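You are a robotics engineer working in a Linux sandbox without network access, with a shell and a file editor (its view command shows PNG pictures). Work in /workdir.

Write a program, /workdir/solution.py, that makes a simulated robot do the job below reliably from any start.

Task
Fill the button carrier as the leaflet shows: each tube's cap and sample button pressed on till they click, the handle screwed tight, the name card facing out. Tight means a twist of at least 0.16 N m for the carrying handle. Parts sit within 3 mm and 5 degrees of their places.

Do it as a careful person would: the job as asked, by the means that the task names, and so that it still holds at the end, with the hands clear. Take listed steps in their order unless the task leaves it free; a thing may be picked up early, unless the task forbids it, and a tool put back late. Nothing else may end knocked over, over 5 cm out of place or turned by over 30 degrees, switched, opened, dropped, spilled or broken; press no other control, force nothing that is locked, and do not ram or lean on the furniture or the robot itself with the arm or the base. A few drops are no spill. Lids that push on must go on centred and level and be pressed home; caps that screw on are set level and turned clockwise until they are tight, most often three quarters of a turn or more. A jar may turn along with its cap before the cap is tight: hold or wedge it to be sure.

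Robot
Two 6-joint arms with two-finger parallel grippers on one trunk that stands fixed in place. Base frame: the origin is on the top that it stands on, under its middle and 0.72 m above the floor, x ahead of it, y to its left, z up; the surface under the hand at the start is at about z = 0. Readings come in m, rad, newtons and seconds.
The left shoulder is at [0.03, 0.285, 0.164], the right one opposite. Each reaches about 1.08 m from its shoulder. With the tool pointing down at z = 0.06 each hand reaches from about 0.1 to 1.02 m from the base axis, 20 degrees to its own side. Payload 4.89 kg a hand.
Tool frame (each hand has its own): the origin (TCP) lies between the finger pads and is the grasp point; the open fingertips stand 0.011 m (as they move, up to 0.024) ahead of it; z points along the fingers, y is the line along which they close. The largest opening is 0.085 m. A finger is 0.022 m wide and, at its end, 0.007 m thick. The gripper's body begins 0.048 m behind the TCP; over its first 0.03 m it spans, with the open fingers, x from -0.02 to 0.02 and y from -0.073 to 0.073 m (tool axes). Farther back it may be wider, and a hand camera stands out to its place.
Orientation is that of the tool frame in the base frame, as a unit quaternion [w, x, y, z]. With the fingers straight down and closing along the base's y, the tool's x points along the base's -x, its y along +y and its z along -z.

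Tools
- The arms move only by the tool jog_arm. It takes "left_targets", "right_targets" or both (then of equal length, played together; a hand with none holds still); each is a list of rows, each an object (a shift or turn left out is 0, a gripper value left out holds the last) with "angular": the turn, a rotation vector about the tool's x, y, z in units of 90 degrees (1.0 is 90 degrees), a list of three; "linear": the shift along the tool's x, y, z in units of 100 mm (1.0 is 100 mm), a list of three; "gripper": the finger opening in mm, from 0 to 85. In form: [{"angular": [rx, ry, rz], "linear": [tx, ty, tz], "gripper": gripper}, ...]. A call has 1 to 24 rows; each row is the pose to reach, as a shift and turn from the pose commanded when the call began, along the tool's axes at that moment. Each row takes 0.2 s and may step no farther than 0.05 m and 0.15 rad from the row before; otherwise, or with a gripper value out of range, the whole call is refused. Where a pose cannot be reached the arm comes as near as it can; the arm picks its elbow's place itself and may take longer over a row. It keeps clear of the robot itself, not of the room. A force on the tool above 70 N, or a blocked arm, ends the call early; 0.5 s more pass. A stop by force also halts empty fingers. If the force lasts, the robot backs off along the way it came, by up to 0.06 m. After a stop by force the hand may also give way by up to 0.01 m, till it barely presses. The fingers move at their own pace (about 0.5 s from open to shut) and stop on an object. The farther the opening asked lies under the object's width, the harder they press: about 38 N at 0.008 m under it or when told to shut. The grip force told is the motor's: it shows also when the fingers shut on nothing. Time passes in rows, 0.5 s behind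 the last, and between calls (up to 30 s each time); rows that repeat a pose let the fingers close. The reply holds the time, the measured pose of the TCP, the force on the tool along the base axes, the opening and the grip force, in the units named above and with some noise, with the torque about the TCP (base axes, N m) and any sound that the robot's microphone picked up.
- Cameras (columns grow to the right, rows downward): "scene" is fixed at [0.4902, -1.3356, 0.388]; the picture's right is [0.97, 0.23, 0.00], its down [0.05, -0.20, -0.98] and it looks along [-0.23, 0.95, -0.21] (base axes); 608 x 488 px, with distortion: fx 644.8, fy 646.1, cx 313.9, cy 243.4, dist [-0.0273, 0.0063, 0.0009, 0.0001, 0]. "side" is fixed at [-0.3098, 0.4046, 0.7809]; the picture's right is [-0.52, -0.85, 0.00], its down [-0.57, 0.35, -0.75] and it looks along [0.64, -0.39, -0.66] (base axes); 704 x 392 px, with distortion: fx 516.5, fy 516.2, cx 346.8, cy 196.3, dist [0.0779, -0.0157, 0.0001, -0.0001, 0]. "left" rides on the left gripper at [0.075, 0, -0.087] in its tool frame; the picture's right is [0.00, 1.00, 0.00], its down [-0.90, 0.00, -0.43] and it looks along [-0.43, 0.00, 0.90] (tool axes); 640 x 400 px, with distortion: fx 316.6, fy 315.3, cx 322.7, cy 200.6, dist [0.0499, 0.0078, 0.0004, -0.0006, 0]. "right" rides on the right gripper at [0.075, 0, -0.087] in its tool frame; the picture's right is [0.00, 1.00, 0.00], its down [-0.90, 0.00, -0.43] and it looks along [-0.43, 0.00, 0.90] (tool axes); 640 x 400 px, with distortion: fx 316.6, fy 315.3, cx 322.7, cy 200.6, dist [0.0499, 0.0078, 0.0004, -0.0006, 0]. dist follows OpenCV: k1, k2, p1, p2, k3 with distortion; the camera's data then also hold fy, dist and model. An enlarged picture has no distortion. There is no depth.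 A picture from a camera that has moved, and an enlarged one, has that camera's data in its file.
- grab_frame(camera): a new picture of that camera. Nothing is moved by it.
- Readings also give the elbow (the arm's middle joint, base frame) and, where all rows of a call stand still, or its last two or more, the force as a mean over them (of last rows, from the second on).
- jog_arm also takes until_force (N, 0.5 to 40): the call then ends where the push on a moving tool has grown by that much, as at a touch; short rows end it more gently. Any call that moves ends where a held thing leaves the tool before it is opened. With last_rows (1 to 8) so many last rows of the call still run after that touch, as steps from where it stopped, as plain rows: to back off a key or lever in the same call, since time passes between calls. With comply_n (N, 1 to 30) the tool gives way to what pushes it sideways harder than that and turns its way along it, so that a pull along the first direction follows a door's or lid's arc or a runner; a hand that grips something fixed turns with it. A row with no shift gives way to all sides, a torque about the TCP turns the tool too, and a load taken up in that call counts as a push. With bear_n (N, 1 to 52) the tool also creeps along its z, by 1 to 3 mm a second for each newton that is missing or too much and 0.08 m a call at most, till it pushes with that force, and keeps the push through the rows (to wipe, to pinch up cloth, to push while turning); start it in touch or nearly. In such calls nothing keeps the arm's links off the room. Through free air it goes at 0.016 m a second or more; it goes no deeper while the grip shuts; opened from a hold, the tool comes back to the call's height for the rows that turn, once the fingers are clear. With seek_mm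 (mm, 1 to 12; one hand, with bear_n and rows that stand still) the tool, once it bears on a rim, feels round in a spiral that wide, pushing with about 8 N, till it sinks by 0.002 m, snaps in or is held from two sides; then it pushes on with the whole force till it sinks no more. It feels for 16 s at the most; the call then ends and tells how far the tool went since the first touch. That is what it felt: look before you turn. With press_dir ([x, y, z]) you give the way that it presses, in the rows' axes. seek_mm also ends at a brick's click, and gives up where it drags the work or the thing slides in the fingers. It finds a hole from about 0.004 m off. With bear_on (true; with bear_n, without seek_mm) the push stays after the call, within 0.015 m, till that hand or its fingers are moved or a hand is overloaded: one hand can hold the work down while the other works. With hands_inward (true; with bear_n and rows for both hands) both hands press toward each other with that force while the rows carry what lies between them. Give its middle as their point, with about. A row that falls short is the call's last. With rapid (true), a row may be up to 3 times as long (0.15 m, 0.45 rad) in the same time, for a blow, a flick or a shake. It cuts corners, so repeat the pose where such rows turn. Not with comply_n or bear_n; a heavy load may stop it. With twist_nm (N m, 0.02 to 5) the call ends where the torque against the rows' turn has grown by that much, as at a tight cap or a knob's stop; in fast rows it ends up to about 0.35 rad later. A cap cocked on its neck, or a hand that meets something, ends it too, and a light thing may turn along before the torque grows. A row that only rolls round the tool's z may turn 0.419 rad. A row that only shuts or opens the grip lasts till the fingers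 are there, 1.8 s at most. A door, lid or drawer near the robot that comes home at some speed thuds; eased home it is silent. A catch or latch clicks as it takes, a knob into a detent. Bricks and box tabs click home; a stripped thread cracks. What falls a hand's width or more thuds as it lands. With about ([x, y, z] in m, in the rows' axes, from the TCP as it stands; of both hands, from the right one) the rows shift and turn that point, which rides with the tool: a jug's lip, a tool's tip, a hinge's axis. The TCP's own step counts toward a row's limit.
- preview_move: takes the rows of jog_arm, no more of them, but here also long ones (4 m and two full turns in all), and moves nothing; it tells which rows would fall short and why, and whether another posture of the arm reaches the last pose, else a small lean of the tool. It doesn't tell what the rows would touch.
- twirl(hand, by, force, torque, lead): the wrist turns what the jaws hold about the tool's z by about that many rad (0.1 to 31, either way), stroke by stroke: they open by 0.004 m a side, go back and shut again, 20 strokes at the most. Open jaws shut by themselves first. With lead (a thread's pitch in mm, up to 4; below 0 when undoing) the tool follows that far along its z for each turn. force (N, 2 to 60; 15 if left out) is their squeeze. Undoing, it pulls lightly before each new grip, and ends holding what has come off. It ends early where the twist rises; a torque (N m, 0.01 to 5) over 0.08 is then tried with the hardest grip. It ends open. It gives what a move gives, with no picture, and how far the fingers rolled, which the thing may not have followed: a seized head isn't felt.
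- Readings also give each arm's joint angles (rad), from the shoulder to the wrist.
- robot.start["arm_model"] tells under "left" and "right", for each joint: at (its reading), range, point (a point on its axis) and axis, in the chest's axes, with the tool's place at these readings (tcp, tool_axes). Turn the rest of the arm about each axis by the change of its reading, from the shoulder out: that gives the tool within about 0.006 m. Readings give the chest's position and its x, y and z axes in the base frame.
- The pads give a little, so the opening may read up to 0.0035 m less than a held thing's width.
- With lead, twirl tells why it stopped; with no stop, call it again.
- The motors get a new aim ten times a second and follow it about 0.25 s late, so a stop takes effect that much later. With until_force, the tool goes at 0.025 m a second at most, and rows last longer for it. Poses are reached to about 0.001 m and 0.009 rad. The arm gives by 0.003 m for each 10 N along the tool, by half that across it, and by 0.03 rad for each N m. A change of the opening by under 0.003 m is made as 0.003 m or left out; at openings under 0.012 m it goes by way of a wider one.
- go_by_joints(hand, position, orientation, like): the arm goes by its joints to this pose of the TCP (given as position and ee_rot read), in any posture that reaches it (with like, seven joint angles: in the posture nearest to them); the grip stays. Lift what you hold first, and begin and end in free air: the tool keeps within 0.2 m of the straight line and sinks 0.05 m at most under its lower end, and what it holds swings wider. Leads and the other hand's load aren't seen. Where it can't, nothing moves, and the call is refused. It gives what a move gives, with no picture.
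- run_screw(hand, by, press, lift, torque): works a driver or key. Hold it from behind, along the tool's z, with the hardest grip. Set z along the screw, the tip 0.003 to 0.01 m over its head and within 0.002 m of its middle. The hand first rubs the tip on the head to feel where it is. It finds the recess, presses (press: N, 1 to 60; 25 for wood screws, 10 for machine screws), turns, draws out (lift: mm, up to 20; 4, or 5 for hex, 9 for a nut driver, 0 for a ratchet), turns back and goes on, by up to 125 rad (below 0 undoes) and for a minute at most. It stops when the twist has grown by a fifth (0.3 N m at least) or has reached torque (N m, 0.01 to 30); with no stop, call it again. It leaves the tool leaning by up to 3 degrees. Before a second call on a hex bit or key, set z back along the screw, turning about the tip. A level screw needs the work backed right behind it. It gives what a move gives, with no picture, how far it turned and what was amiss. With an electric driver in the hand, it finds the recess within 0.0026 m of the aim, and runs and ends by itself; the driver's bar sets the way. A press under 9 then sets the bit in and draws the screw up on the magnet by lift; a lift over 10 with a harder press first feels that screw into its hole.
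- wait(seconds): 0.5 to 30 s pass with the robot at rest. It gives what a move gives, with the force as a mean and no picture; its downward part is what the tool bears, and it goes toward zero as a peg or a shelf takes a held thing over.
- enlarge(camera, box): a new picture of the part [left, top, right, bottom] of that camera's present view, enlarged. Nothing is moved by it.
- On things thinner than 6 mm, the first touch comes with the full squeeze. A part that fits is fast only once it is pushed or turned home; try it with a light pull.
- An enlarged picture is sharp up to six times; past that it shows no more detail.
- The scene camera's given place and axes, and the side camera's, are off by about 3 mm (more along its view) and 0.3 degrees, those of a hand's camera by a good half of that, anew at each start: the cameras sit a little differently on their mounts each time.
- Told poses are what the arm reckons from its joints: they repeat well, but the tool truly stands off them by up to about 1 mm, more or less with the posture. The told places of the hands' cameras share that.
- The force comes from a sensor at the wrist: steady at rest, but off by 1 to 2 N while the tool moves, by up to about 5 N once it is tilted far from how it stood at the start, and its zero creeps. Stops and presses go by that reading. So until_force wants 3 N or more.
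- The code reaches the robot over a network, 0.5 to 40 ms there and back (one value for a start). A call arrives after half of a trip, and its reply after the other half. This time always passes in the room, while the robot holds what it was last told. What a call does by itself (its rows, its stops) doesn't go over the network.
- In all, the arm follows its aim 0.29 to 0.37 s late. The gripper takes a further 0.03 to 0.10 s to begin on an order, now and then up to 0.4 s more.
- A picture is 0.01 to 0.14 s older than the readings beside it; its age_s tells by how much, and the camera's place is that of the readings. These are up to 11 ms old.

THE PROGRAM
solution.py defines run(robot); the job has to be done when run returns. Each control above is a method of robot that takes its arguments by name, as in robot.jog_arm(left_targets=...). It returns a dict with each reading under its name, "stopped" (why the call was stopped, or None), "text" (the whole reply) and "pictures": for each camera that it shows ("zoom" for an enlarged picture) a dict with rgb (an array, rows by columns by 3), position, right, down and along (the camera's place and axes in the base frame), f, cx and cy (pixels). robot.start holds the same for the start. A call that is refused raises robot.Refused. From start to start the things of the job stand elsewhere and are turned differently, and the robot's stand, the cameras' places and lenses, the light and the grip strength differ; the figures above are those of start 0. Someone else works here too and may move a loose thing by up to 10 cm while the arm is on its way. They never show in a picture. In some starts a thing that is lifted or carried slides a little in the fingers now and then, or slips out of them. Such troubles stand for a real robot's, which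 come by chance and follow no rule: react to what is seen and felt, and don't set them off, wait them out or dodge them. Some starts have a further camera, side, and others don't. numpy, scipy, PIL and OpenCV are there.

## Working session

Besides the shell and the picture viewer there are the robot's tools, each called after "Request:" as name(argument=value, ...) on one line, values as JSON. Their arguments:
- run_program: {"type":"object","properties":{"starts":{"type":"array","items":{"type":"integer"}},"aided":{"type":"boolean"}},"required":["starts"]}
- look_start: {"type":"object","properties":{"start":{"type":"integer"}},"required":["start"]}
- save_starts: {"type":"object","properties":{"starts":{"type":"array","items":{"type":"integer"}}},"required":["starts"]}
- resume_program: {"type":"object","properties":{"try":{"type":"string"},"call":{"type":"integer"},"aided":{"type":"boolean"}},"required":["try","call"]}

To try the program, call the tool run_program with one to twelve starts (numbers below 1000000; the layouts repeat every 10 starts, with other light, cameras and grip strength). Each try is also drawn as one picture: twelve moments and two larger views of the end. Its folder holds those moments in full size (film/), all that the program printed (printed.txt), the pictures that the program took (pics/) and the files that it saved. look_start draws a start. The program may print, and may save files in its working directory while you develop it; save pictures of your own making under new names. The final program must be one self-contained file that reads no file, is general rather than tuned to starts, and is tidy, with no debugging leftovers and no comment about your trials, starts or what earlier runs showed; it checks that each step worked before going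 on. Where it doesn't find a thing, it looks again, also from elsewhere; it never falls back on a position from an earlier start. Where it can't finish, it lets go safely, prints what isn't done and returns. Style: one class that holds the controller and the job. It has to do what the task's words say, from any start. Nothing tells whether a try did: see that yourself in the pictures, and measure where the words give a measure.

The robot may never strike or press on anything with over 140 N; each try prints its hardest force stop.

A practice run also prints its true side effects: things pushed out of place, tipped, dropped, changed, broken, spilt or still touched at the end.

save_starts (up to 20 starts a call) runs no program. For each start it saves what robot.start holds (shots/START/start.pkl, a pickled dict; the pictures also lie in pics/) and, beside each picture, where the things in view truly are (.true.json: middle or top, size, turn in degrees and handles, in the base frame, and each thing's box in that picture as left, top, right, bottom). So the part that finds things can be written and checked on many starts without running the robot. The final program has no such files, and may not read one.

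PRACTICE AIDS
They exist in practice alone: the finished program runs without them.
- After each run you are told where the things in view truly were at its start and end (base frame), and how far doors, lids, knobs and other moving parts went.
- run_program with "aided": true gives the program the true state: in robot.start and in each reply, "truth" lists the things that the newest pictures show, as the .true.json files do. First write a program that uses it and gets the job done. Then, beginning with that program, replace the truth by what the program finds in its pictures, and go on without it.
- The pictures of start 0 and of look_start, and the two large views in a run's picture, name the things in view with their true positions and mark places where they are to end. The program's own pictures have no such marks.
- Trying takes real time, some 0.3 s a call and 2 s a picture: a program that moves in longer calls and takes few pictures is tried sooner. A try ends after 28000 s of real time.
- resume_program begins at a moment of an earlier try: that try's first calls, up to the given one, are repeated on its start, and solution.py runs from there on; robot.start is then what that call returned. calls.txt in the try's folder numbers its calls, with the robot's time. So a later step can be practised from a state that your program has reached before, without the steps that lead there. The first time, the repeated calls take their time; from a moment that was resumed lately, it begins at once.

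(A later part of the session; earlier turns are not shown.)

View /workdir/v/m.png

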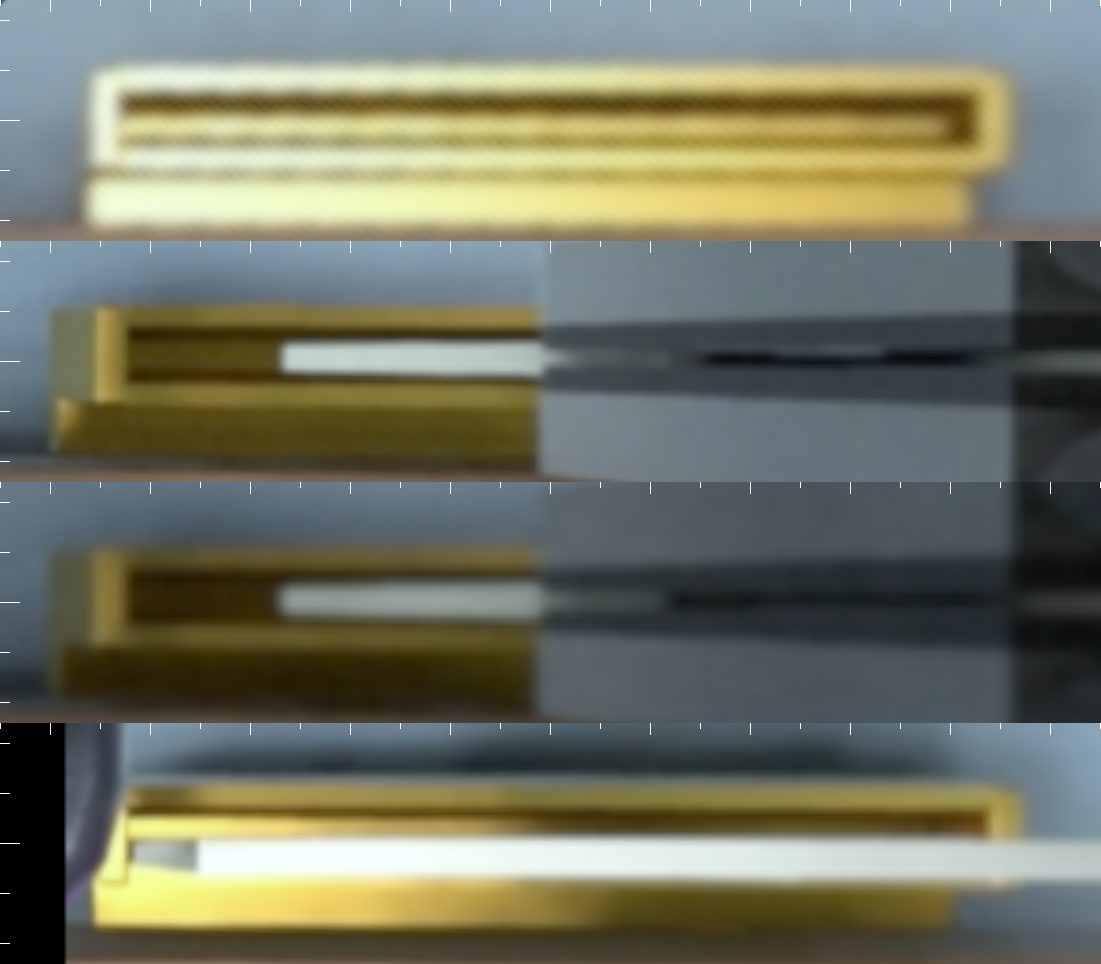

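```bash
cd /workdir && wc -l src/*.py && cat mk.sh && cat src/00_head.py src/10_geom.py src/20_view.py
```

```text
   10 src/00_head.py
  183 src/10_geom.py
  220 src/20_view.py
  177 src/30_find.py
   76 src/40_parts.py
  258 src/50_motion.py
  457 src/60_job.py
 1381 total
#!/bin/bash
# mk.sh dev [run part] | final
cd /workdir
if [ "$1" = final ]; then cat src/*.py > solution.py; else cat src/*.py devlog.py > solution.py; [ -n "$2" ] && echo "RESUME=('$2','$3')" >> solution.py; fi
[ -n "$4" ] && cat $4 >> solution.py
python3 -c "import solution"
"""Fills the button carrier as its leaflet shows."""
import itertools
from types import SimpleNamespace

import cv2
import numpy as np
from numpy.linalg import norm
from scipy.optimize import least_squares, linear_sum_assignment
from scipy.sparse.csgraph import dijkstra
from scipy.spatial.transform import Rotation

# ---------------------------------------------------------------- geometry

X, Y, Z = np.eye(3)
DOWN = np.diag([-1.0, 1.0, -1.0])


def turn(axis, angle):
    return Rotation.from_rotvec(np.multiply(axis, angle)).as_matrix()


def unit(v):
    return v / np.maximum(norm(v, axis=-1, keepdims=True), 1e-12)


def wrap(angle):
    return (angle + np.pi) % (2 * np.pi) - np.pi


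def at(p, z):
    """The point over p at the height z."""
    return np.array([p[0], p[1], z])


def pointing_down(yaw, tilt=0.0):
    """Tool axes: fingers down, then tilted about the line they close along."""
    return turn(Z, yaw) @ DOWN @ turn(Y, tilt)


def solid(centre, half=(0, 0, 0), radius=0.0, rounding=0.0, axes=np.eye(3)):
    """A box that is widened sideways by radius and all round by rounding."""
    return np.r_[centre, half, radius, rounding, np.ravel(axes)]


def upright(p, radius, top, foot=0.0):
    return solid(at(p, (top + foot) / 2), (0, 0, (top - foot) / 2), radius)


def capsule(a, b, radius):
    a, b = np.asarray(a, float), np.asarray(b, float)
    z = unit(b - a)
    x = unit(np.cross(z, [0.31, 0.53, 0.79]))
    return solid((a + b) / 2, (0, 0, norm(b - a) / 2), 0, radius, np.c_[x, np.cross(z, x), z])


def distance_to(points, solids):
    """Distance of each point to the nearest of the solids."""
    best = np.full(points.shape[:-1], 9.0)
    for s in solids:
        d = np.abs((points - s[:3]) @ s[8:].reshape(3, 3)) - s[3:6]
        side = np.hypot(np.maximum(d[..., 0], 0), np.maximum(d[..., 1], 0)) - s[6]
        best = np.minimum(best, np.hypot(np.maximum(side, 0), np.maximum(d[..., 2], 0)) - s[7])
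    return best


# ---------------------------------------------------------------- the arms

SHOULDER_Z, UPPER_ARM, FOREARM, WRIST_OUT, WRIST_ON, TOOL_LENGTH = 0.164, 0.425, 0.392, 0.134, 0.1, 0.242
FOOT = np.array([0.06, -0.42, 0.0])
MIRROR = {"right": np.array([1.0, 1.0, 1.0]), "left": np.array([1.0, -1.0, 1.0])}
JOINT_LOW = np.array([-2.9, -1.55, 0.3, -1.05, 0.3, -2.98])
JOINT_HIGH = np.array([2.9, 1.85, 2.8, 4.6, 2.84, 2.98])
CAMERA_AT = np.array([0.075, 0.0, -0.087])
SIGHT = np.array([-0.259, 0.0, 0.966])
HANDS = ("left", "right")
OTHER = {"left": "right", "right": "left"}
LEVER = np.array([0.7, 0.7, 0.5, 0.3, 0.25, 0.1])
PARKED = np.array([[swing, -0.35, 1.45, 1.1, np.pi / 2, 0] for swing in (0.3, 0, -0.3, -0.6, -1.1, -1.7, -2.3, 0.7)]
                  + [[swing, -0.05, 0.55, 0.5, np.pi / 2, 0] for swing in (1.3, 1.6, 1.9, 2.2)])
POST = [upright((0, 0), 0.052, 0.085), solid((-0.025, 0, 0.097), (0.096, 0.03, 0.012)),
        capsule((-0.008, 0, 0.11), (-0.19, 0, 0.86), 0.022), solid((-0.13, 0, 0.87), (0.07, 0.06, 0.04))]
FEET = [capsule(FOOT * m + 0.052 * Z, FOOT * m + 0.058 * Z, 0.106) for m in MIRROR.values()]


def arm_axes(q0):
    zero = np.zeros_like(q0)
    return np.stack([np.cos(q0), np.sin(q0), zero], -1), np.stack([-np.sin(q0), np.cos(q0), zero], -1)


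def forward(hand, q):
    """TCP, tool axes and the links (end, end, radius) for rows of joint angles."""
    q = np.atleast_2d(q)
    ahead, out = arm_axes(q[:, 0])
    c = q.T[:, :, None]
    shoulder = FOOT + SHOULDER_Z * Z + 0 * ahead
    elbow = shoulder + UPPER_ARM * (np.cos(c[1]) * Z + np.sin(c[1]) * ahead)
    wrist1 = elbow + FOREARM * (np.cos(c[1] + c[2]) * Z + np.sin(c[1] + c[2]) * ahead)
    pitch = c[1] + c[2] - c[3]
    link = np.cos(pitch) * ahead - np.sin(pitch) * Z
    wrist2 = wrist1 + WRIST_OUT * out
    wrist3 = wrist2 + WRIST_ON * link
    z = np.cos(c[4]) * out - np.sin(c[4]) * (np.cos(pitch) * Z + np.sin(pitch) * ahead)
    x = -np.cos(c[5]) * link - np.sin(c[5]) * np.cross(z, link)
    m = MIRROR[hand]
    links = [(shoulder - 0.15 * Z, shoulder + 0.01 * Z, 0.062),
             (shoulder + 0.04 * out, shoulder + 0.158 * out, 0.06),
             (shoulder + 0.138 * out, elbow + 0.138 * out, 0.052),
             (elbow + 0.027 * out, elbow + 0.15 * out, 0.06),
             (elbow + 0.007 * out, wrist1 + 0.007 * out, 0.042),
             (wrist1 - 0.015 * out, wrist2, 0.043),
             (wrist2 - 0.015 * link, wrist3, 0.043),
             (wrist3 - 0.02 * z, wrist3 + 0.11 * z, 0.043)]
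    axes = np.stack([x * m, np.cross(z * m, x * m), z * m], -1)
    return (wrist3 + TOOL_LENGTH * z) * m, axes, [(a * m, b * m, r) for a, b, r in links]


def inverse(hand, tcp, axes):
    """Joint angles (elbow up) for rows of poses; NaN where there are none."""
    m = MIRROR[hand]
    axes = np.reshape(axes, (-1, 3, 3))
    x, z = axes[:, :, 0] * m, axes[:, :, 2] * m
    wrist3 = np.atleast_2d(tcp) * m - TOOL_LENGTH * z - FOOT - SHOULDER_Z * Z
    x, z = x + 0 * wrist3, z + 0 * wrist3
    reach = np.hypot(wrist3[:, 0], wrist3[:, 1])
    q0 = wrap(np.arctan2(wrist3[:, 1], wrist3[:, 0]) - np.arcsin(np.minimum(WRIST_OUT / reach, 1)))
    ahead, out = arm_axes(q0)
    q4 = np.arccos(np.clip((z * out).sum(1), -1, 1))
    pitch = np.arctan2(-(z * ahead).sum(1), -z[:, 2])
    link = np.cos(pitch)[:, None] * ahead - np.sin(pitch)[:, None] * Z
    wrist1 = wrist3 - WRIST_ON * link
    far, high = (wrist1 * ahead).sum(1), wrist1[:, 2]
    bend = (far ** 2 + high ** 2 - UPPER_ARM ** 2 - FOREARM ** 2) / (2 * UPPER_ARM * FOREARM)
    q2 = np.arccos(np.clip(bend, -1, 1))
    q1 = np.arctan2(far, high) - np.arctan2(FOREARM * np.sin(q2), UPPER_ARM + FOREARM * np.cos(q2))
    q5 = np.arctan2(-(x * np.cross(z, link)).sum(1), -(x * link).sum(1))
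    q = np.c_[q0, q1, q2, q1 + q2 - pitch, q4, q5]
    q[~joints_allowed(q) | (reach < WRIST_OUT + 0.03)] = np.nan
    return q


def joints_allowed(q):
    return np.all((q > JOINT_LOW) & (q < JOINT_HIGH), axis=-1)


def tip_of(width):
    """How far the fingertips stand ahead of the TCP at this opening."""
    return np.sqrt(0.057 ** 2 - (width / 2 - 0.006) ** 2) - 0.0327


def gripper_balls(width):
    """The gripper as balls (x, y, z, radius) in the tool frame."""
    tip, half = tip_of(width), width / 2
    knuckle = np.array([half + 0.022, tip - 0.054])
    crank = np.array([0.056 + 0.12 * width, -0.064 - 0.3 * width])
    balls = [(0, 0, -0.066, 0.022), (0, 0, -0.118, 0.04), (0.083, 0, -0.1, 0.023),
             (0.056, 0, -0.115, 0.014), (-0.042, 0, -0.094, 0.02), (-0.042, 0, -0.112, 0.02)]
    for s in (-1, 1):
        balls += [(0, s * 0.021, -0.084, 0.023), (0, s * (half + 0.012), tip - 0.054, 0.013)]
        for x in (-0.006, 0.006):
            balls += [(x, s * (half + r), tip - d, r) for d, r in ((0.005, 0.005), (0.015, 0.0055), (0.026, 0.006), (0.037, 0.007))]
            balls += [(x, s * y, z, 0.008) for y, z in np.linspace(knuckle, crank, 5)]
    return np.array(balls)


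def link_balls(links, spacing=0.04):
    """Links as balls: centres (rows, balls, 3) and radii."""
    centres, radii = [], []
    for a, b, r in links:
        t = np.linspace(0, 1, int(norm(b[0] - a[0]) / spacing) + 2)
        centres.append(a[:, None] + (b - a)[:, None] * t[:, None])
        radii += [r] * len(t)
    return np.concatenate(centres, 1), np.array(radii)


def link_distance(points, link):
    a, b, r = link
    along = (b - a)[:, None]
    t = np.clip(((points - a[:, None]) * along).sum(-1) / (along ** 2).sum(-1), 0, 1)
    return norm(points - a[:, None] - t[..., None] * along, axis=-1) - r


def arm_solids(hand, q):
    tcp, axes, links = forward(hand, q)
    tcp, axes = tcp[0], axes[0]
    return [capsule(a[0], b[0], r) for a, b, r in links] + [
        solid(tcp + axes @ [0, 0, -0.05], (0.02, 0.07, 0.075), axes=axes),
        solid(tcp + axes @ [0.022, 0, -0.105], (0.08, 0.04, 0.025), axes=axes)]


def eased(count):
    """Fractions of a move that begins and ends gently."""
    t = np.arange(1, count + 1) / count
    return t * t * (3 - 2 * t)

# ---------------------------------------------------------------- pictures

TABLE_TINT = np.array([0.79, 1.0, 1.14])
# For each colour: its hue, how far the hue may be off, and its least saturation.
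COLOURS = {"pink": (322, 30, 0.25), "purple": (264, 22, 0.25), "blue": (228, 12, 0.4),
           "teal": (174, 19, 0.38), "yellow": (54, 13, 0.47), "orange": (21, 12, 0.48)}


def white_balance(rgb):
    """Gains that give the table, which fills most of the picture, its usual tint."""
    pixels = np.asarray(rgb, float)[::4, ::4].reshape(-1, 3) + 1
    bluish = pixels[(pixels[:, 1] > 50) & (pixels[:, 2] > 1.08 * pixels[:, 0])]
    return TABLE_TINT / np.median(bluish / bluish[:, 1:2], axis=0)


def make_view(picture, gains=np.ones(3)):
    """A picture with its camera as told."""
    rgb = cv2.GaussianBlur(np.float32(np.asarray(picture["rgb"]) * gains / 255), (0, 0), 0.7)
    lens = np.array([[picture["f"], 0, picture["cx"]], [0, picture.get("fy", picture["f"]), picture["cy"]], [0, 0, 1]])
    return SimpleNamespace(rgb=rgb, lens=lens, dist=np.array(picture.get("dist", np.zeros(5)), float),
                           eye=np.array(picture["position"], float),
                           axes=np.array([picture["right"], picture["down"], picture["along"]], float).T)


def corrected(view, correction):
    """The view with its camera shifted and turned in its own axes."""
    return SimpleNamespace(**dict(vars(view), eye=view.eye + view.axes @ correction[:3], axes=view.axes @ turn(correction[3:], 1)))


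def project(view, points):
    c = (np.asarray(points, float) - view.eye) @ view.axes
    x, y = np.moveaxis(c[..., :2] / np.maximum(c[..., 2:], 1e-3), -1, 0)
    k1, k2, p1, p2, k3 = view.dist
    r2 = np.minimum(x * x + y * y, 3)
    radial = 1 + r2 * (k1 + r2 * (k2 + r2 * k3))
    u = x * radial + 2 * p1 * x * y + p2 * (r2 + 2 * x * x)
    v = y * radial + 2 * p2 * x * y + p1 * (r2 + 2 * y * y)
    return np.stack([u, v], -1) * np.diag(view.lens)[:2] + view.lens[:2, 2]


def in_picture(view, points, border=2):
    pixels, size = project(view, points), np.array(view.rgb.shape[1::-1])
    return np.all((pixels >= border) & (pixels <= size - 1 - border), axis=-1)


def sample(view, points):
    """The colours that the view shows at these points; black outside the picture."""
    pixels = np.float32(np.clip(project(view, points), -9, 9999))
    grid = pixels.reshape(-1, pixels.shape[-2], 2)
    return cv2.remap(view.rgb, grid[..., 0], grid[..., 1], cv2.INTER_LINEAR).reshape(pixels.shape[:-1] + (3,))


def grid_on(centre, half, step, axes=np.eye(3)):
    """Points of a plane, rows along its first axis and columns along its second."""
    a, b = (np.arange(-h, h + step / 2, step) for h in np.broadcast_to(half, 2))
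    return centre + a[:, None, None] * axes[:, 0] + b[:, None] * axes[:, 1]


def hsv(rgb):
    return np.moveaxis(cv2.cvtColor(rgb.reshape(-1, 1, 3), cv2.COLOR_RGB2HSV).reshape(rgb.shape), -1, 0)


def hue_near(hue, middle, spread):
    return np.abs((hue - middle + 180) % 360 - 180) < spread


def is_coloured(rgb, colour):
    hue, saturation, value = hsv(rgb)
    middle, spread, least = COLOURS[colour]
    return hue_near(hue, middle, spread) & (saturation > least) & (value > 0.1)


def is_table(rgb):
    hue, saturation, value = hsv(rgb)
    return hue_near(hue, 204, 14) & (saturation > 0.18) & (saturation < 0.46) & (value > 0.2)


def is_light_wood(rgb):
    hue, saturation, value = hsv(rgb)
    return hue_near(hue, 42, 8) & (saturation > 0.2) & (saturation < 0.5) & (value > 0.15)


def is_dark_wood(rgb):
    hue, saturation, value = hsv(rgb)
    return hue_near(hue, 12, 22) & (saturation > 0.08) & (saturation < 0.56) & (value > 0.08) & (value < 0.7)


def is_white(rgb):
    hue, saturation, value = hsv(rgb)
    return (saturation < 0.17) & (value > 0.42)


def is_paper(rgb):
    hue, saturation, value = hsv(rgb)
    return (saturation < 0.17) & (value > 0.25)


def whiteness(rgb):
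    return 1.7 * rgb.min(-1) - 0.7 * rgb.max(-1)


def patch(x, y, half, border):
    """A pattern that takes the mean within a rectangle less the mean of its border."""
    beyond = np.maximum(np.abs(x) - half[0], np.abs(y) - half[1])
    inside, around = beyond <= 0, (beyond > 0) & (beyond <= border)
    return inside / inside.sum() - around / around.sum()


def best_match(view, layers, centre, half, size, step, yaws, axes=np.eye(3)):
    """The best score, place and yaw of a thing that reaches size from its middle, within half of centre.

    Each layer is a height, a function that rates colours, and the thing's pattern at that height.
    """
    cells = grid_on(np.zeros(3), step * np.ceil(size / step), step)
    points = grid_on(centre, np.add(half, size), step, axes)
    rated = [np.float32(rate(sample(view, points + height * axes[:, 2]))) for height, rate, _ in layers]
    found = []
    for yaw in yaws:
        x, y, _ = np.moveaxis(cells @ turn(Z, yaw), -1, 0)
        score = sum(cv2.matchTemplate(r, np.float32(layer[2](x, y)), cv2.TM_CCORR) for r, layer in zip(rated, layers))
        row, column = np.array(np.unravel_index(score.argmax(), score.shape)) + len(cells) // 2
        found.append((score.max(), points[row, column], yaw))
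    return max(found, key=lambda f: f[0])


# ---------------------------------------------------------------- fitting outlines

# Each of these rates, for lines of colours that run from inside a thing to outside, where its edge is.

def black_edge(lines):
    return np.gradient(np.sqrt(lines.max(-1)), axis=1)


def white_edge(lines):
    return -np.gradient(np.sqrt(np.maximum(whiteness(lines), 0) + 0.05), axis=1)


def colour_edge(lines):
    root = np.sqrt(lines + 0.01)
    bright = root.mean(-1, keepdims=True)
    return norm(np.gradient(np.concatenate([root / bright, 0.5 * np.log(bright)], -1), axis=1), axis=-1)


def scan_across(view, outline, edge, reach, count=33):
    """Lines across an outline: their directions, the steps along them, and the edge's strength (about 1 at best) there."""
    points, outward, tangent = outline
    across = unit(np.cross(points - view.eye, tangent))
    across *= np.sign((across * outward).sum(1))[:, None]
    steps = np.linspace(-reach, reach, count)
    lines = points[:, None] + across[:, None] * steps[:, None]
    strength = edge(np.mean([sample(view, lines + s * tangent[:, None]) for s in np.linspace(-0.0006, 0.0006, 5)], 0))
    strength = np.maximum(strength, 0) * in_picture(view, lines).all(1)[:, None]
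    return across, steps, strength / max(np.percentile(strength.max(1), 70), 1e-6)


def best_shift(view, outline, edge, reach, axes):
    """The shift along the first two axes that lays the outline on the most edges, and how much it stands out."""
    across, steps, strength = scan_across(view, outline, edge, 1.5 * reach, 61)
    shifts = grid_on(np.zeros(3), reach, reach / 20, axes).reshape(-1, 3)
    cells = np.rint((shifts @ across.T - steps[0]) / (steps[1] - steps[0])).astype(int)
    score = np.minimum(strength, 0.6)[np.arange(len(across)), cells].mean(1)
    return shifts[score.argmax()], score.max() / max(np.median(score), 1e-6)


def find_edges(view, outline, edge, reach):
    """For each point of an outline: the plane through the camera in which its edge lies, and a weight."""
    across, steps, strength = scan_across(view, outline, edge, reach)
    peak, top = strength.argmax(1), strength.max(1)
    share = np.maximum(strength - 0.6 * top[:, None], 0) * (np.abs(np.arange(len(steps)) - peak[:, None]) < 9) + 1e-12
    found = outline[0] + across * (share @ steps / share.sum(1))[:, None]
    weight = (peak > 0) * (peak < len(steps) - 1) * np.minimum(top / 0.5, 1) ** 2
    return unit(np.cross(found - view.eye, outline[2])) @ view.axes, weight


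def fit_outlines(scene, guess, edge, reaches, pull=0.0):
    """Fits scene(values) -> [(view, outline), ...] to the pictures; gives the values and the share of edges that agree."""
    values = guess = np.asarray(guess, float)
    for reach in reaches:
        edges = [find_edges(view, outline, edge, reach) for view, outline in scene(values)]
        weights = np.concatenate([weight for _, weight in edges])

        def misses(v):
            return np.concatenate([((outline[0] - view.eye) @ view.axes * planes).sum(1)
                                   for (view, outline), (planes, _) in zip(scene(v), edges)])

        values = values + least_squares(lambda d: np.r_[misses(values + d) * weights, (values + d - guess) * pull], 0 * values,
                                        loss="cauchy", f_scale=max(reach / 8, 0.0002), x_scale=0.001, gtol=None, max_nfev=15).x
    return values, np.mean((np.abs(misses(values)) < 0.0006) & (weights > 0.2))


def round_outline(view, centre, radius, wall=0.0, axes=np.eye(3), count=60):
    """Points, outward directions and tangents of a cylinder: its rim, or its foot where the wall faces the camera."""
    angles = np.linspace(0, 2 * np.pi, count, endpoint=False)
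    outward = np.c_[np.cos(angles), np.sin(angles)] @ axes[:, :2].T
    facing = outward @ (view.eye - centre) > radius
    return centre + radius * outward - wall * facing[:, None] * axes[:, 2], outward, np.cross(axes[:, 2], outward)


def box_outline(centre, axes, half, runs):
    """The same for a rectangle; runs gives for its +x, +y, -x and -y side where along it the points lie."""
    sides = zip((X, Y, -X, -Y), (Y, X, Y, X), runs)
    rows = [(out * np.r_[half, 0] + s * along, out, along) for out, along, run in sides for s in run]
    points, outward, tangent = np.array(rows).transpose(1, 0, 2) @ axes.T
    return centre + points, outward, tangent


def box_silhouette(eye, half):
    """The same for a box as seen from eye, all in the box's own axes."""
    rows, e = [], np.eye(3)
    for (i, k), a, b in itertools.product(itertools.combinations(range(3), 2), (-1, 1), (-1, 1)):
        if (a * eye[i] > half[i]) != (b * eye[k] > half[k]):
            out, along = a * e[i] + b * e[k], 3 - i - k
            run = np.linspace(-1, 1, 8 + int(300 * half[along])) * max(half[along] - 0.002, 0.0002)
            rows += [(out * half + s * e[along], out, e[along]) for s in run]
    return np.array(rows).transpose(1, 0, 2)


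def joined(outlines):
    return [np.concatenate(each) for each in zip(*outlines)]
```

```bash
cd /workdir && cat src/30_find.py
```

```text
# ---------------------------------------------------------------- finding the things

CARRIER_HALF, CARRIER_TOP = np.array([0.072, 0.1]), 0.03
HOLES = np.array([(0.042 * row, 0.068 * column, 0) for row in (1, -1) for column in (1, 0, -1)])
CARD_HALF, CARD_TOP = np.array([0.001, 0.042, 0.025]), 0.058
PLATE_HALF, PLATE_AT, PLATE_TOP = (0.03, 0.105), -0.045, 0.008
LEAFLET_HALF, LEAFLET_LEAN = np.array([0.15, 0.212, 0.002]), np.radians(30)
PLAN_AT, PLAN_SCALE = np.array([0.046, -0.136, 0.0]), 0.427
# Round parts: radius, height, the height of the top at the start, and the rings that show in a picture.
# A ring is its radius, its depth under the top, and how far its wall goes down from there.
ROUND = {
    "tube": SimpleNamespace(radius=0.0145, height=0.095, top=0.1, rings=[(0.0132, 0.0021, 0.0036), (0.0132, 0.0021, 0)]),
    "cap": SimpleNamespace(radius=0.0185, height=0.019, top=0.019, rings=[(0.018, 0.001, 0.017)]),
    "button": SimpleNamespace(radius=0.0115, height=0.013, top=0.024, rings=[(0.0113, 0.001, 0.0037), (0.0089, 0, 0)]),
    "handle": SimpleNamespace(radius=0.016, height=0.141, top=0.148, rings=[(0.016, 0.004, 0.006)])}


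def finger_outline(tcp, axes, width):
    half, tip = width / 2, tip_of(width)
    rows = []
    for s in (-1, 1):
        rows += [((x, s * half, tip), Z, X) for x in np.linspace(-0.005, 0.005, 8)]
        rows += [((-0.011, s * half, tip - z), -X, Z) for z in np.linspace(0.006, 0.022, 8)]
        rows += [((0.0095, s * (half + y), tip - 0.0015), Z, Y) for y in np.linspace(0.0015, 0.0055, 8)]
    points, outward, tangent = np.array(rows).transpose(1, 0, 2) @ axes.T
    return tcp + points, outward, tangent


def ring_share(mask, inner, outer):
    """For each cell: the share of the ring around it, given in cells, that lies in the mask."""
    n = int(outer)
    r = np.hypot(*np.mgrid[-n:n + 1, -n:n + 1])
    ring = np.float32((r >= inner) & (r <= outer))
    return cv2.filter2D(np.float32(mask), -1, ring / ring.sum(), borderType=cv2.BORDER_CONSTANT)


def is_part(rgb, kind, colour):
    return is_white(rgb) if kind == "tube" else is_dark_wood(rgb) if kind == "handle" else is_coloured(rgb, colour)


def find_round(view, kind, colour, top, half):
    """Places near top (the middle of its top face) where such a round part shows, the likeliest first."""
    shape = ROUND[kind]
    step, below = shape.radius / 9, np.dot(shape.rings[0], [0, 1, 0.5]) * Z
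    points = grid_on(top - below, np.add(half, 2 * shape.radius), step)
    rgb = sample(view, points)
    mask = is_part(rgb, kind, colour)
    score = ring_share(mask, 5 if kind == "cap" else 0, 7.5) - 2 * ring_share(mask | ~in_picture(view, points), 13, 16)
    if kind in ("cap", "button") and top[2] < 0.03:
        score *= np.minimum(ring_share(is_table(rgb) | is_light_wood(rgb), 13, 16) / 0.45, 1)
    score[:17], score[-17:], score[:, :17], score[:, -17:] = 0, 0, 0, 0
    found = []
    while score.max() > 0.55 and len(found) < 12:
        around = norm(points - points.reshape(-1, 3)[score.argmax()], axis=-1) < 2 * shape.radius
        found.append(points[around & (score > 0.85 * score.max())].mean(0) + below)
        score[around] = 0
    return found


def fit_round(view, kind, top, axes=np.eye(3), reach=0.005):
    """The middle of a round part's top face, from its outline; None if the outline isn't there."""
    def scene(v):
        return [(view, joined([round_outline(view, top + axes @ [v[0], v[1], -depth], radius + v[2], wall, axes)
                               for radius, depth, wall in ROUND[kind].rings]))]

    shift, clarity = best_shift(*scene(np.zeros(3))[0], colour_edge, reach, axes)
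    narrow = max(0.0012, 2.5 * norm(top - view.eye) / view.lens[0, 0])
    v, share = fit_outlines(scene, shift @ axes, colour_edge, (narrow, narrow), pull=[0, 0, 2])
    fit_round.last = v, share, clarity
    return top + axes @ [v[0], v[1], 0] if clarity > 1.6 and share > 0.5 else None


def label_votes(view, top):
    """How much of each colour the side of a tube shows."""
    toward = unit((view.eye - top) * [1, 1, 0])
    side = np.array([turn(Z, a) @ toward for a in np.linspace(-0.7, 0.7, 7)])
    points = top + 0.0145 * side - np.linspace(0.02, 0.042, 12)[:, None, None] * Z
    slant = norm((view.eye - top)[:2]) / (view.eye - top)[2]
    return np.array([is_coloured(sample(view, points), colour).mean() for colour in COLOURS]) * (0.12 < slant < 0.9)


def carrier_outline(view, place):
    axes = turn(Z, place[2])
    long, short = np.linspace(-0.085, 0.085, 60), np.linspace(-0.058, 0.058, 40)
    rim = box_outline(at(place, CARRIER_TOP - 0.0006), axes, CARRIER_HALF, (long, short, long[np.abs(long) > 0.055], short))
    return joined([rim] + [round_outline(view, at(place, CARRIER_TOP) + axes @ hole, 0.0163, count=30) for hole in HOLES])


def fit_carrier(view, place, reach=0.006):
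    """The carrier's x, y and yaw, with its card holder on its -x side; None if it isn't near place."""
    place = place + best_shift(view, carrier_outline(view, place), colour_edge, reach, np.eye(3))[0]
    narrow = max(0.0012, 2 * norm(at(place, CARRIER_TOP) - view.eye) / view.lens[0, 0])
    place, share = fit_outlines(lambda v: [(view, carrier_outline(view, v))], place, colour_edge, (2 * narrow, narrow, narrow))
    clarity = best_shift(view, carrier_outline(view, place), colour_edge, 0.006, np.eye(3))[1]
    fit_carrier.last = share, clarity
    return place if clarity > 1.45 else None


def find_carrier(view, near, half):
    layer = CARRIER_TOP, lambda rgb: 1.0 * is_dark_wood(rgb) - is_table(rgb), lambda x, y: patch(x, y, CARRIER_HALF, 0.012)
    _, middle, yaw = best_match(view, [layer], at(near, 0), half, 0.14, 0.003, np.radians(np.arange(-90, 90, 3)))
    place = fit_carrier(view, at(middle, yaw))
    if place is None:
        return None
    axes = turn(Z, place[2])
    brass = [1 - is_table(sample(view, grid_on(at(place, 0.02) + s * 0.083 * axes[:, 0], (0.003, 0.04), 0.002, axes))).mean() for s in (-1, 1)]
    return place + [0, 0, np.pi * (brass[1] > brass[0] + 0.4)]


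def find_leaflet(view):
    """The middle of the leaflet's lower edge and its axes (up the sheet, to its left, out of it), or None."""
    def foot(x, y):
        sheet = (x > 0) & (x < 0.012) & (np.abs(y) < LEAFLET_HALF[1])
        table = (x > -0.015) & (x < 0.012) & (np.abs(y) < LEAFLET_HALF[1] + 0.015) & ~sheet
        return sheet / sheet.sum() - table / table.sum()

    layer = 0.002, lambda rgb: 1.0 * is_paper(rgb) - is_table(rgb), foot
    score, middle, yaw = best_match(view, [layer], np.array([0.38, -0.3, 0]), (0.15, 0.25), 0.23, 0.003, np.radians(np.arange(-40, 41)))
    return (middle, turn(Z, yaw) @ turn(Y, LEAFLET_LEAN - np.pi / 2)) if score > 1.2 else None


def read_plan(view, middle, axes):
    """The colour of each hole, from the leaflet's drawing of the carrier from above; None if it can't be read."""
    layer = 0.0, lambda rgb: ~is_paper(rgb) | (rgb.max(-1) < 0.3), lambda x, y: patch(x, y, PLAN_SCALE * CARRIER_HALF, 0.006)
    score, middle, yaw = best_match(view, [layer], middle, 0.03, 0.06, 0.001, np.radians(np.arange(-4, 5, 2)), axes)
    spots = np.array([grid_on(middle + PLAN_SCALE * axes @ turn(Z, yaw) @ hole, 0.005, 0.001, axes) for hole in HOLES])
    rgb = sample(view, spots)
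    votes = np.array([is_coloured(rgb, colour).mean((1, 2)) for colour in COLOURS]).T
    holes, colours = linear_sum_assignment(-votes)
    read_plan.last = score, votes
    return [list(COLOURS)[i] for i in colours] if score > 0.5 and votes[holes, colours].min() > 0.2 else None


def find_wall(view):
    """How far the table is seen to go to the left, where a wall stands."""
    points = grid_on(np.array([0.35, 0.6, 0]), (0.12, 0.3), 0.004)
    table = is_table(sample(view, points)).mean(0) > 0.5
    return points[0, np.cumsum(2 * table - 1).argmax(), 1]


def find_card(view, near, half):
    """The middle of the card's top edge and its axes (across, along and up), with the handle's cup on its -y side; or None."""
    plate = PLATE_TOP, is_light_wood, lambda x, y: patch(x, y - PLATE_AT, PLATE_HALF, 0.008)
    edge = CARD_TOP, whiteness, lambda x, y: 2 * patch(x, y, (0.0012, CARD_HALF[1]), 0.004)
    score, middle, yaw = best_match(view, [plate, edge], at(near, 0), half, 0.17, 0.0015, np.radians(np.arange(0, 360, 3)))
    find_card.last = score
    return (at(middle, CARD_TOP), turn(Z, yaw)) if score > 0.6 else None


def fit_card(view, top, axes):
    """The same more exactly, from the outline of the card's upper part."""
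    half = CARD_HALF * [1, 1, 0.7]
    outline = box_silhouette((view.eye - top) @ axes + half[2] * Z, half)
    outline = outline[:, outline[0, :, 2] > 0.001 - half[2]]
    outline[0, :, 2] -= half[2]

    def scene(v):
        points, outward, tangent = outline @ (turn(Z, v[2]) @ axes).T
        return [(view, (top + axes @ at(v, 0) + points, outward, tangent))]

    v = np.zeros(3)
    for reach in (0.004, 0.012):
        v = v + best_shift(*scene(v)[0], white_edge, reach, axes)[0] @ axes
        v, share = fit_outlines(scene, v, white_edge, (0.003, 0.0015, 0.0012))
    fit_card.last = v, share
    return (top + axes @ at(v, 0), turn(Z, v[2]) @ axes) if share > 0.6 else None


def shows_print(view, top, axes):
    """Whether the face of the card that is turned to the camera has writing on it."""
    face = top - 0.016 * axes[:, 2] + np.sign((view.eye - top) @ axes[:, 0]) * CARD_HALF[0] * axes[:, 0]
    shade = sample(view, grid_on(face, (0.032, 0.008), 0.0004, axes[:, 1:])).mean(-1)
    paper = cv2.morphologyEx(shade, cv2.MORPH_CLOSE, np.ones((15, 1)))
    shows_print.last = np.mean(shade < 0.8 * paper)
    return np.mean(shade < 0.8 * paper) > 0.04
```

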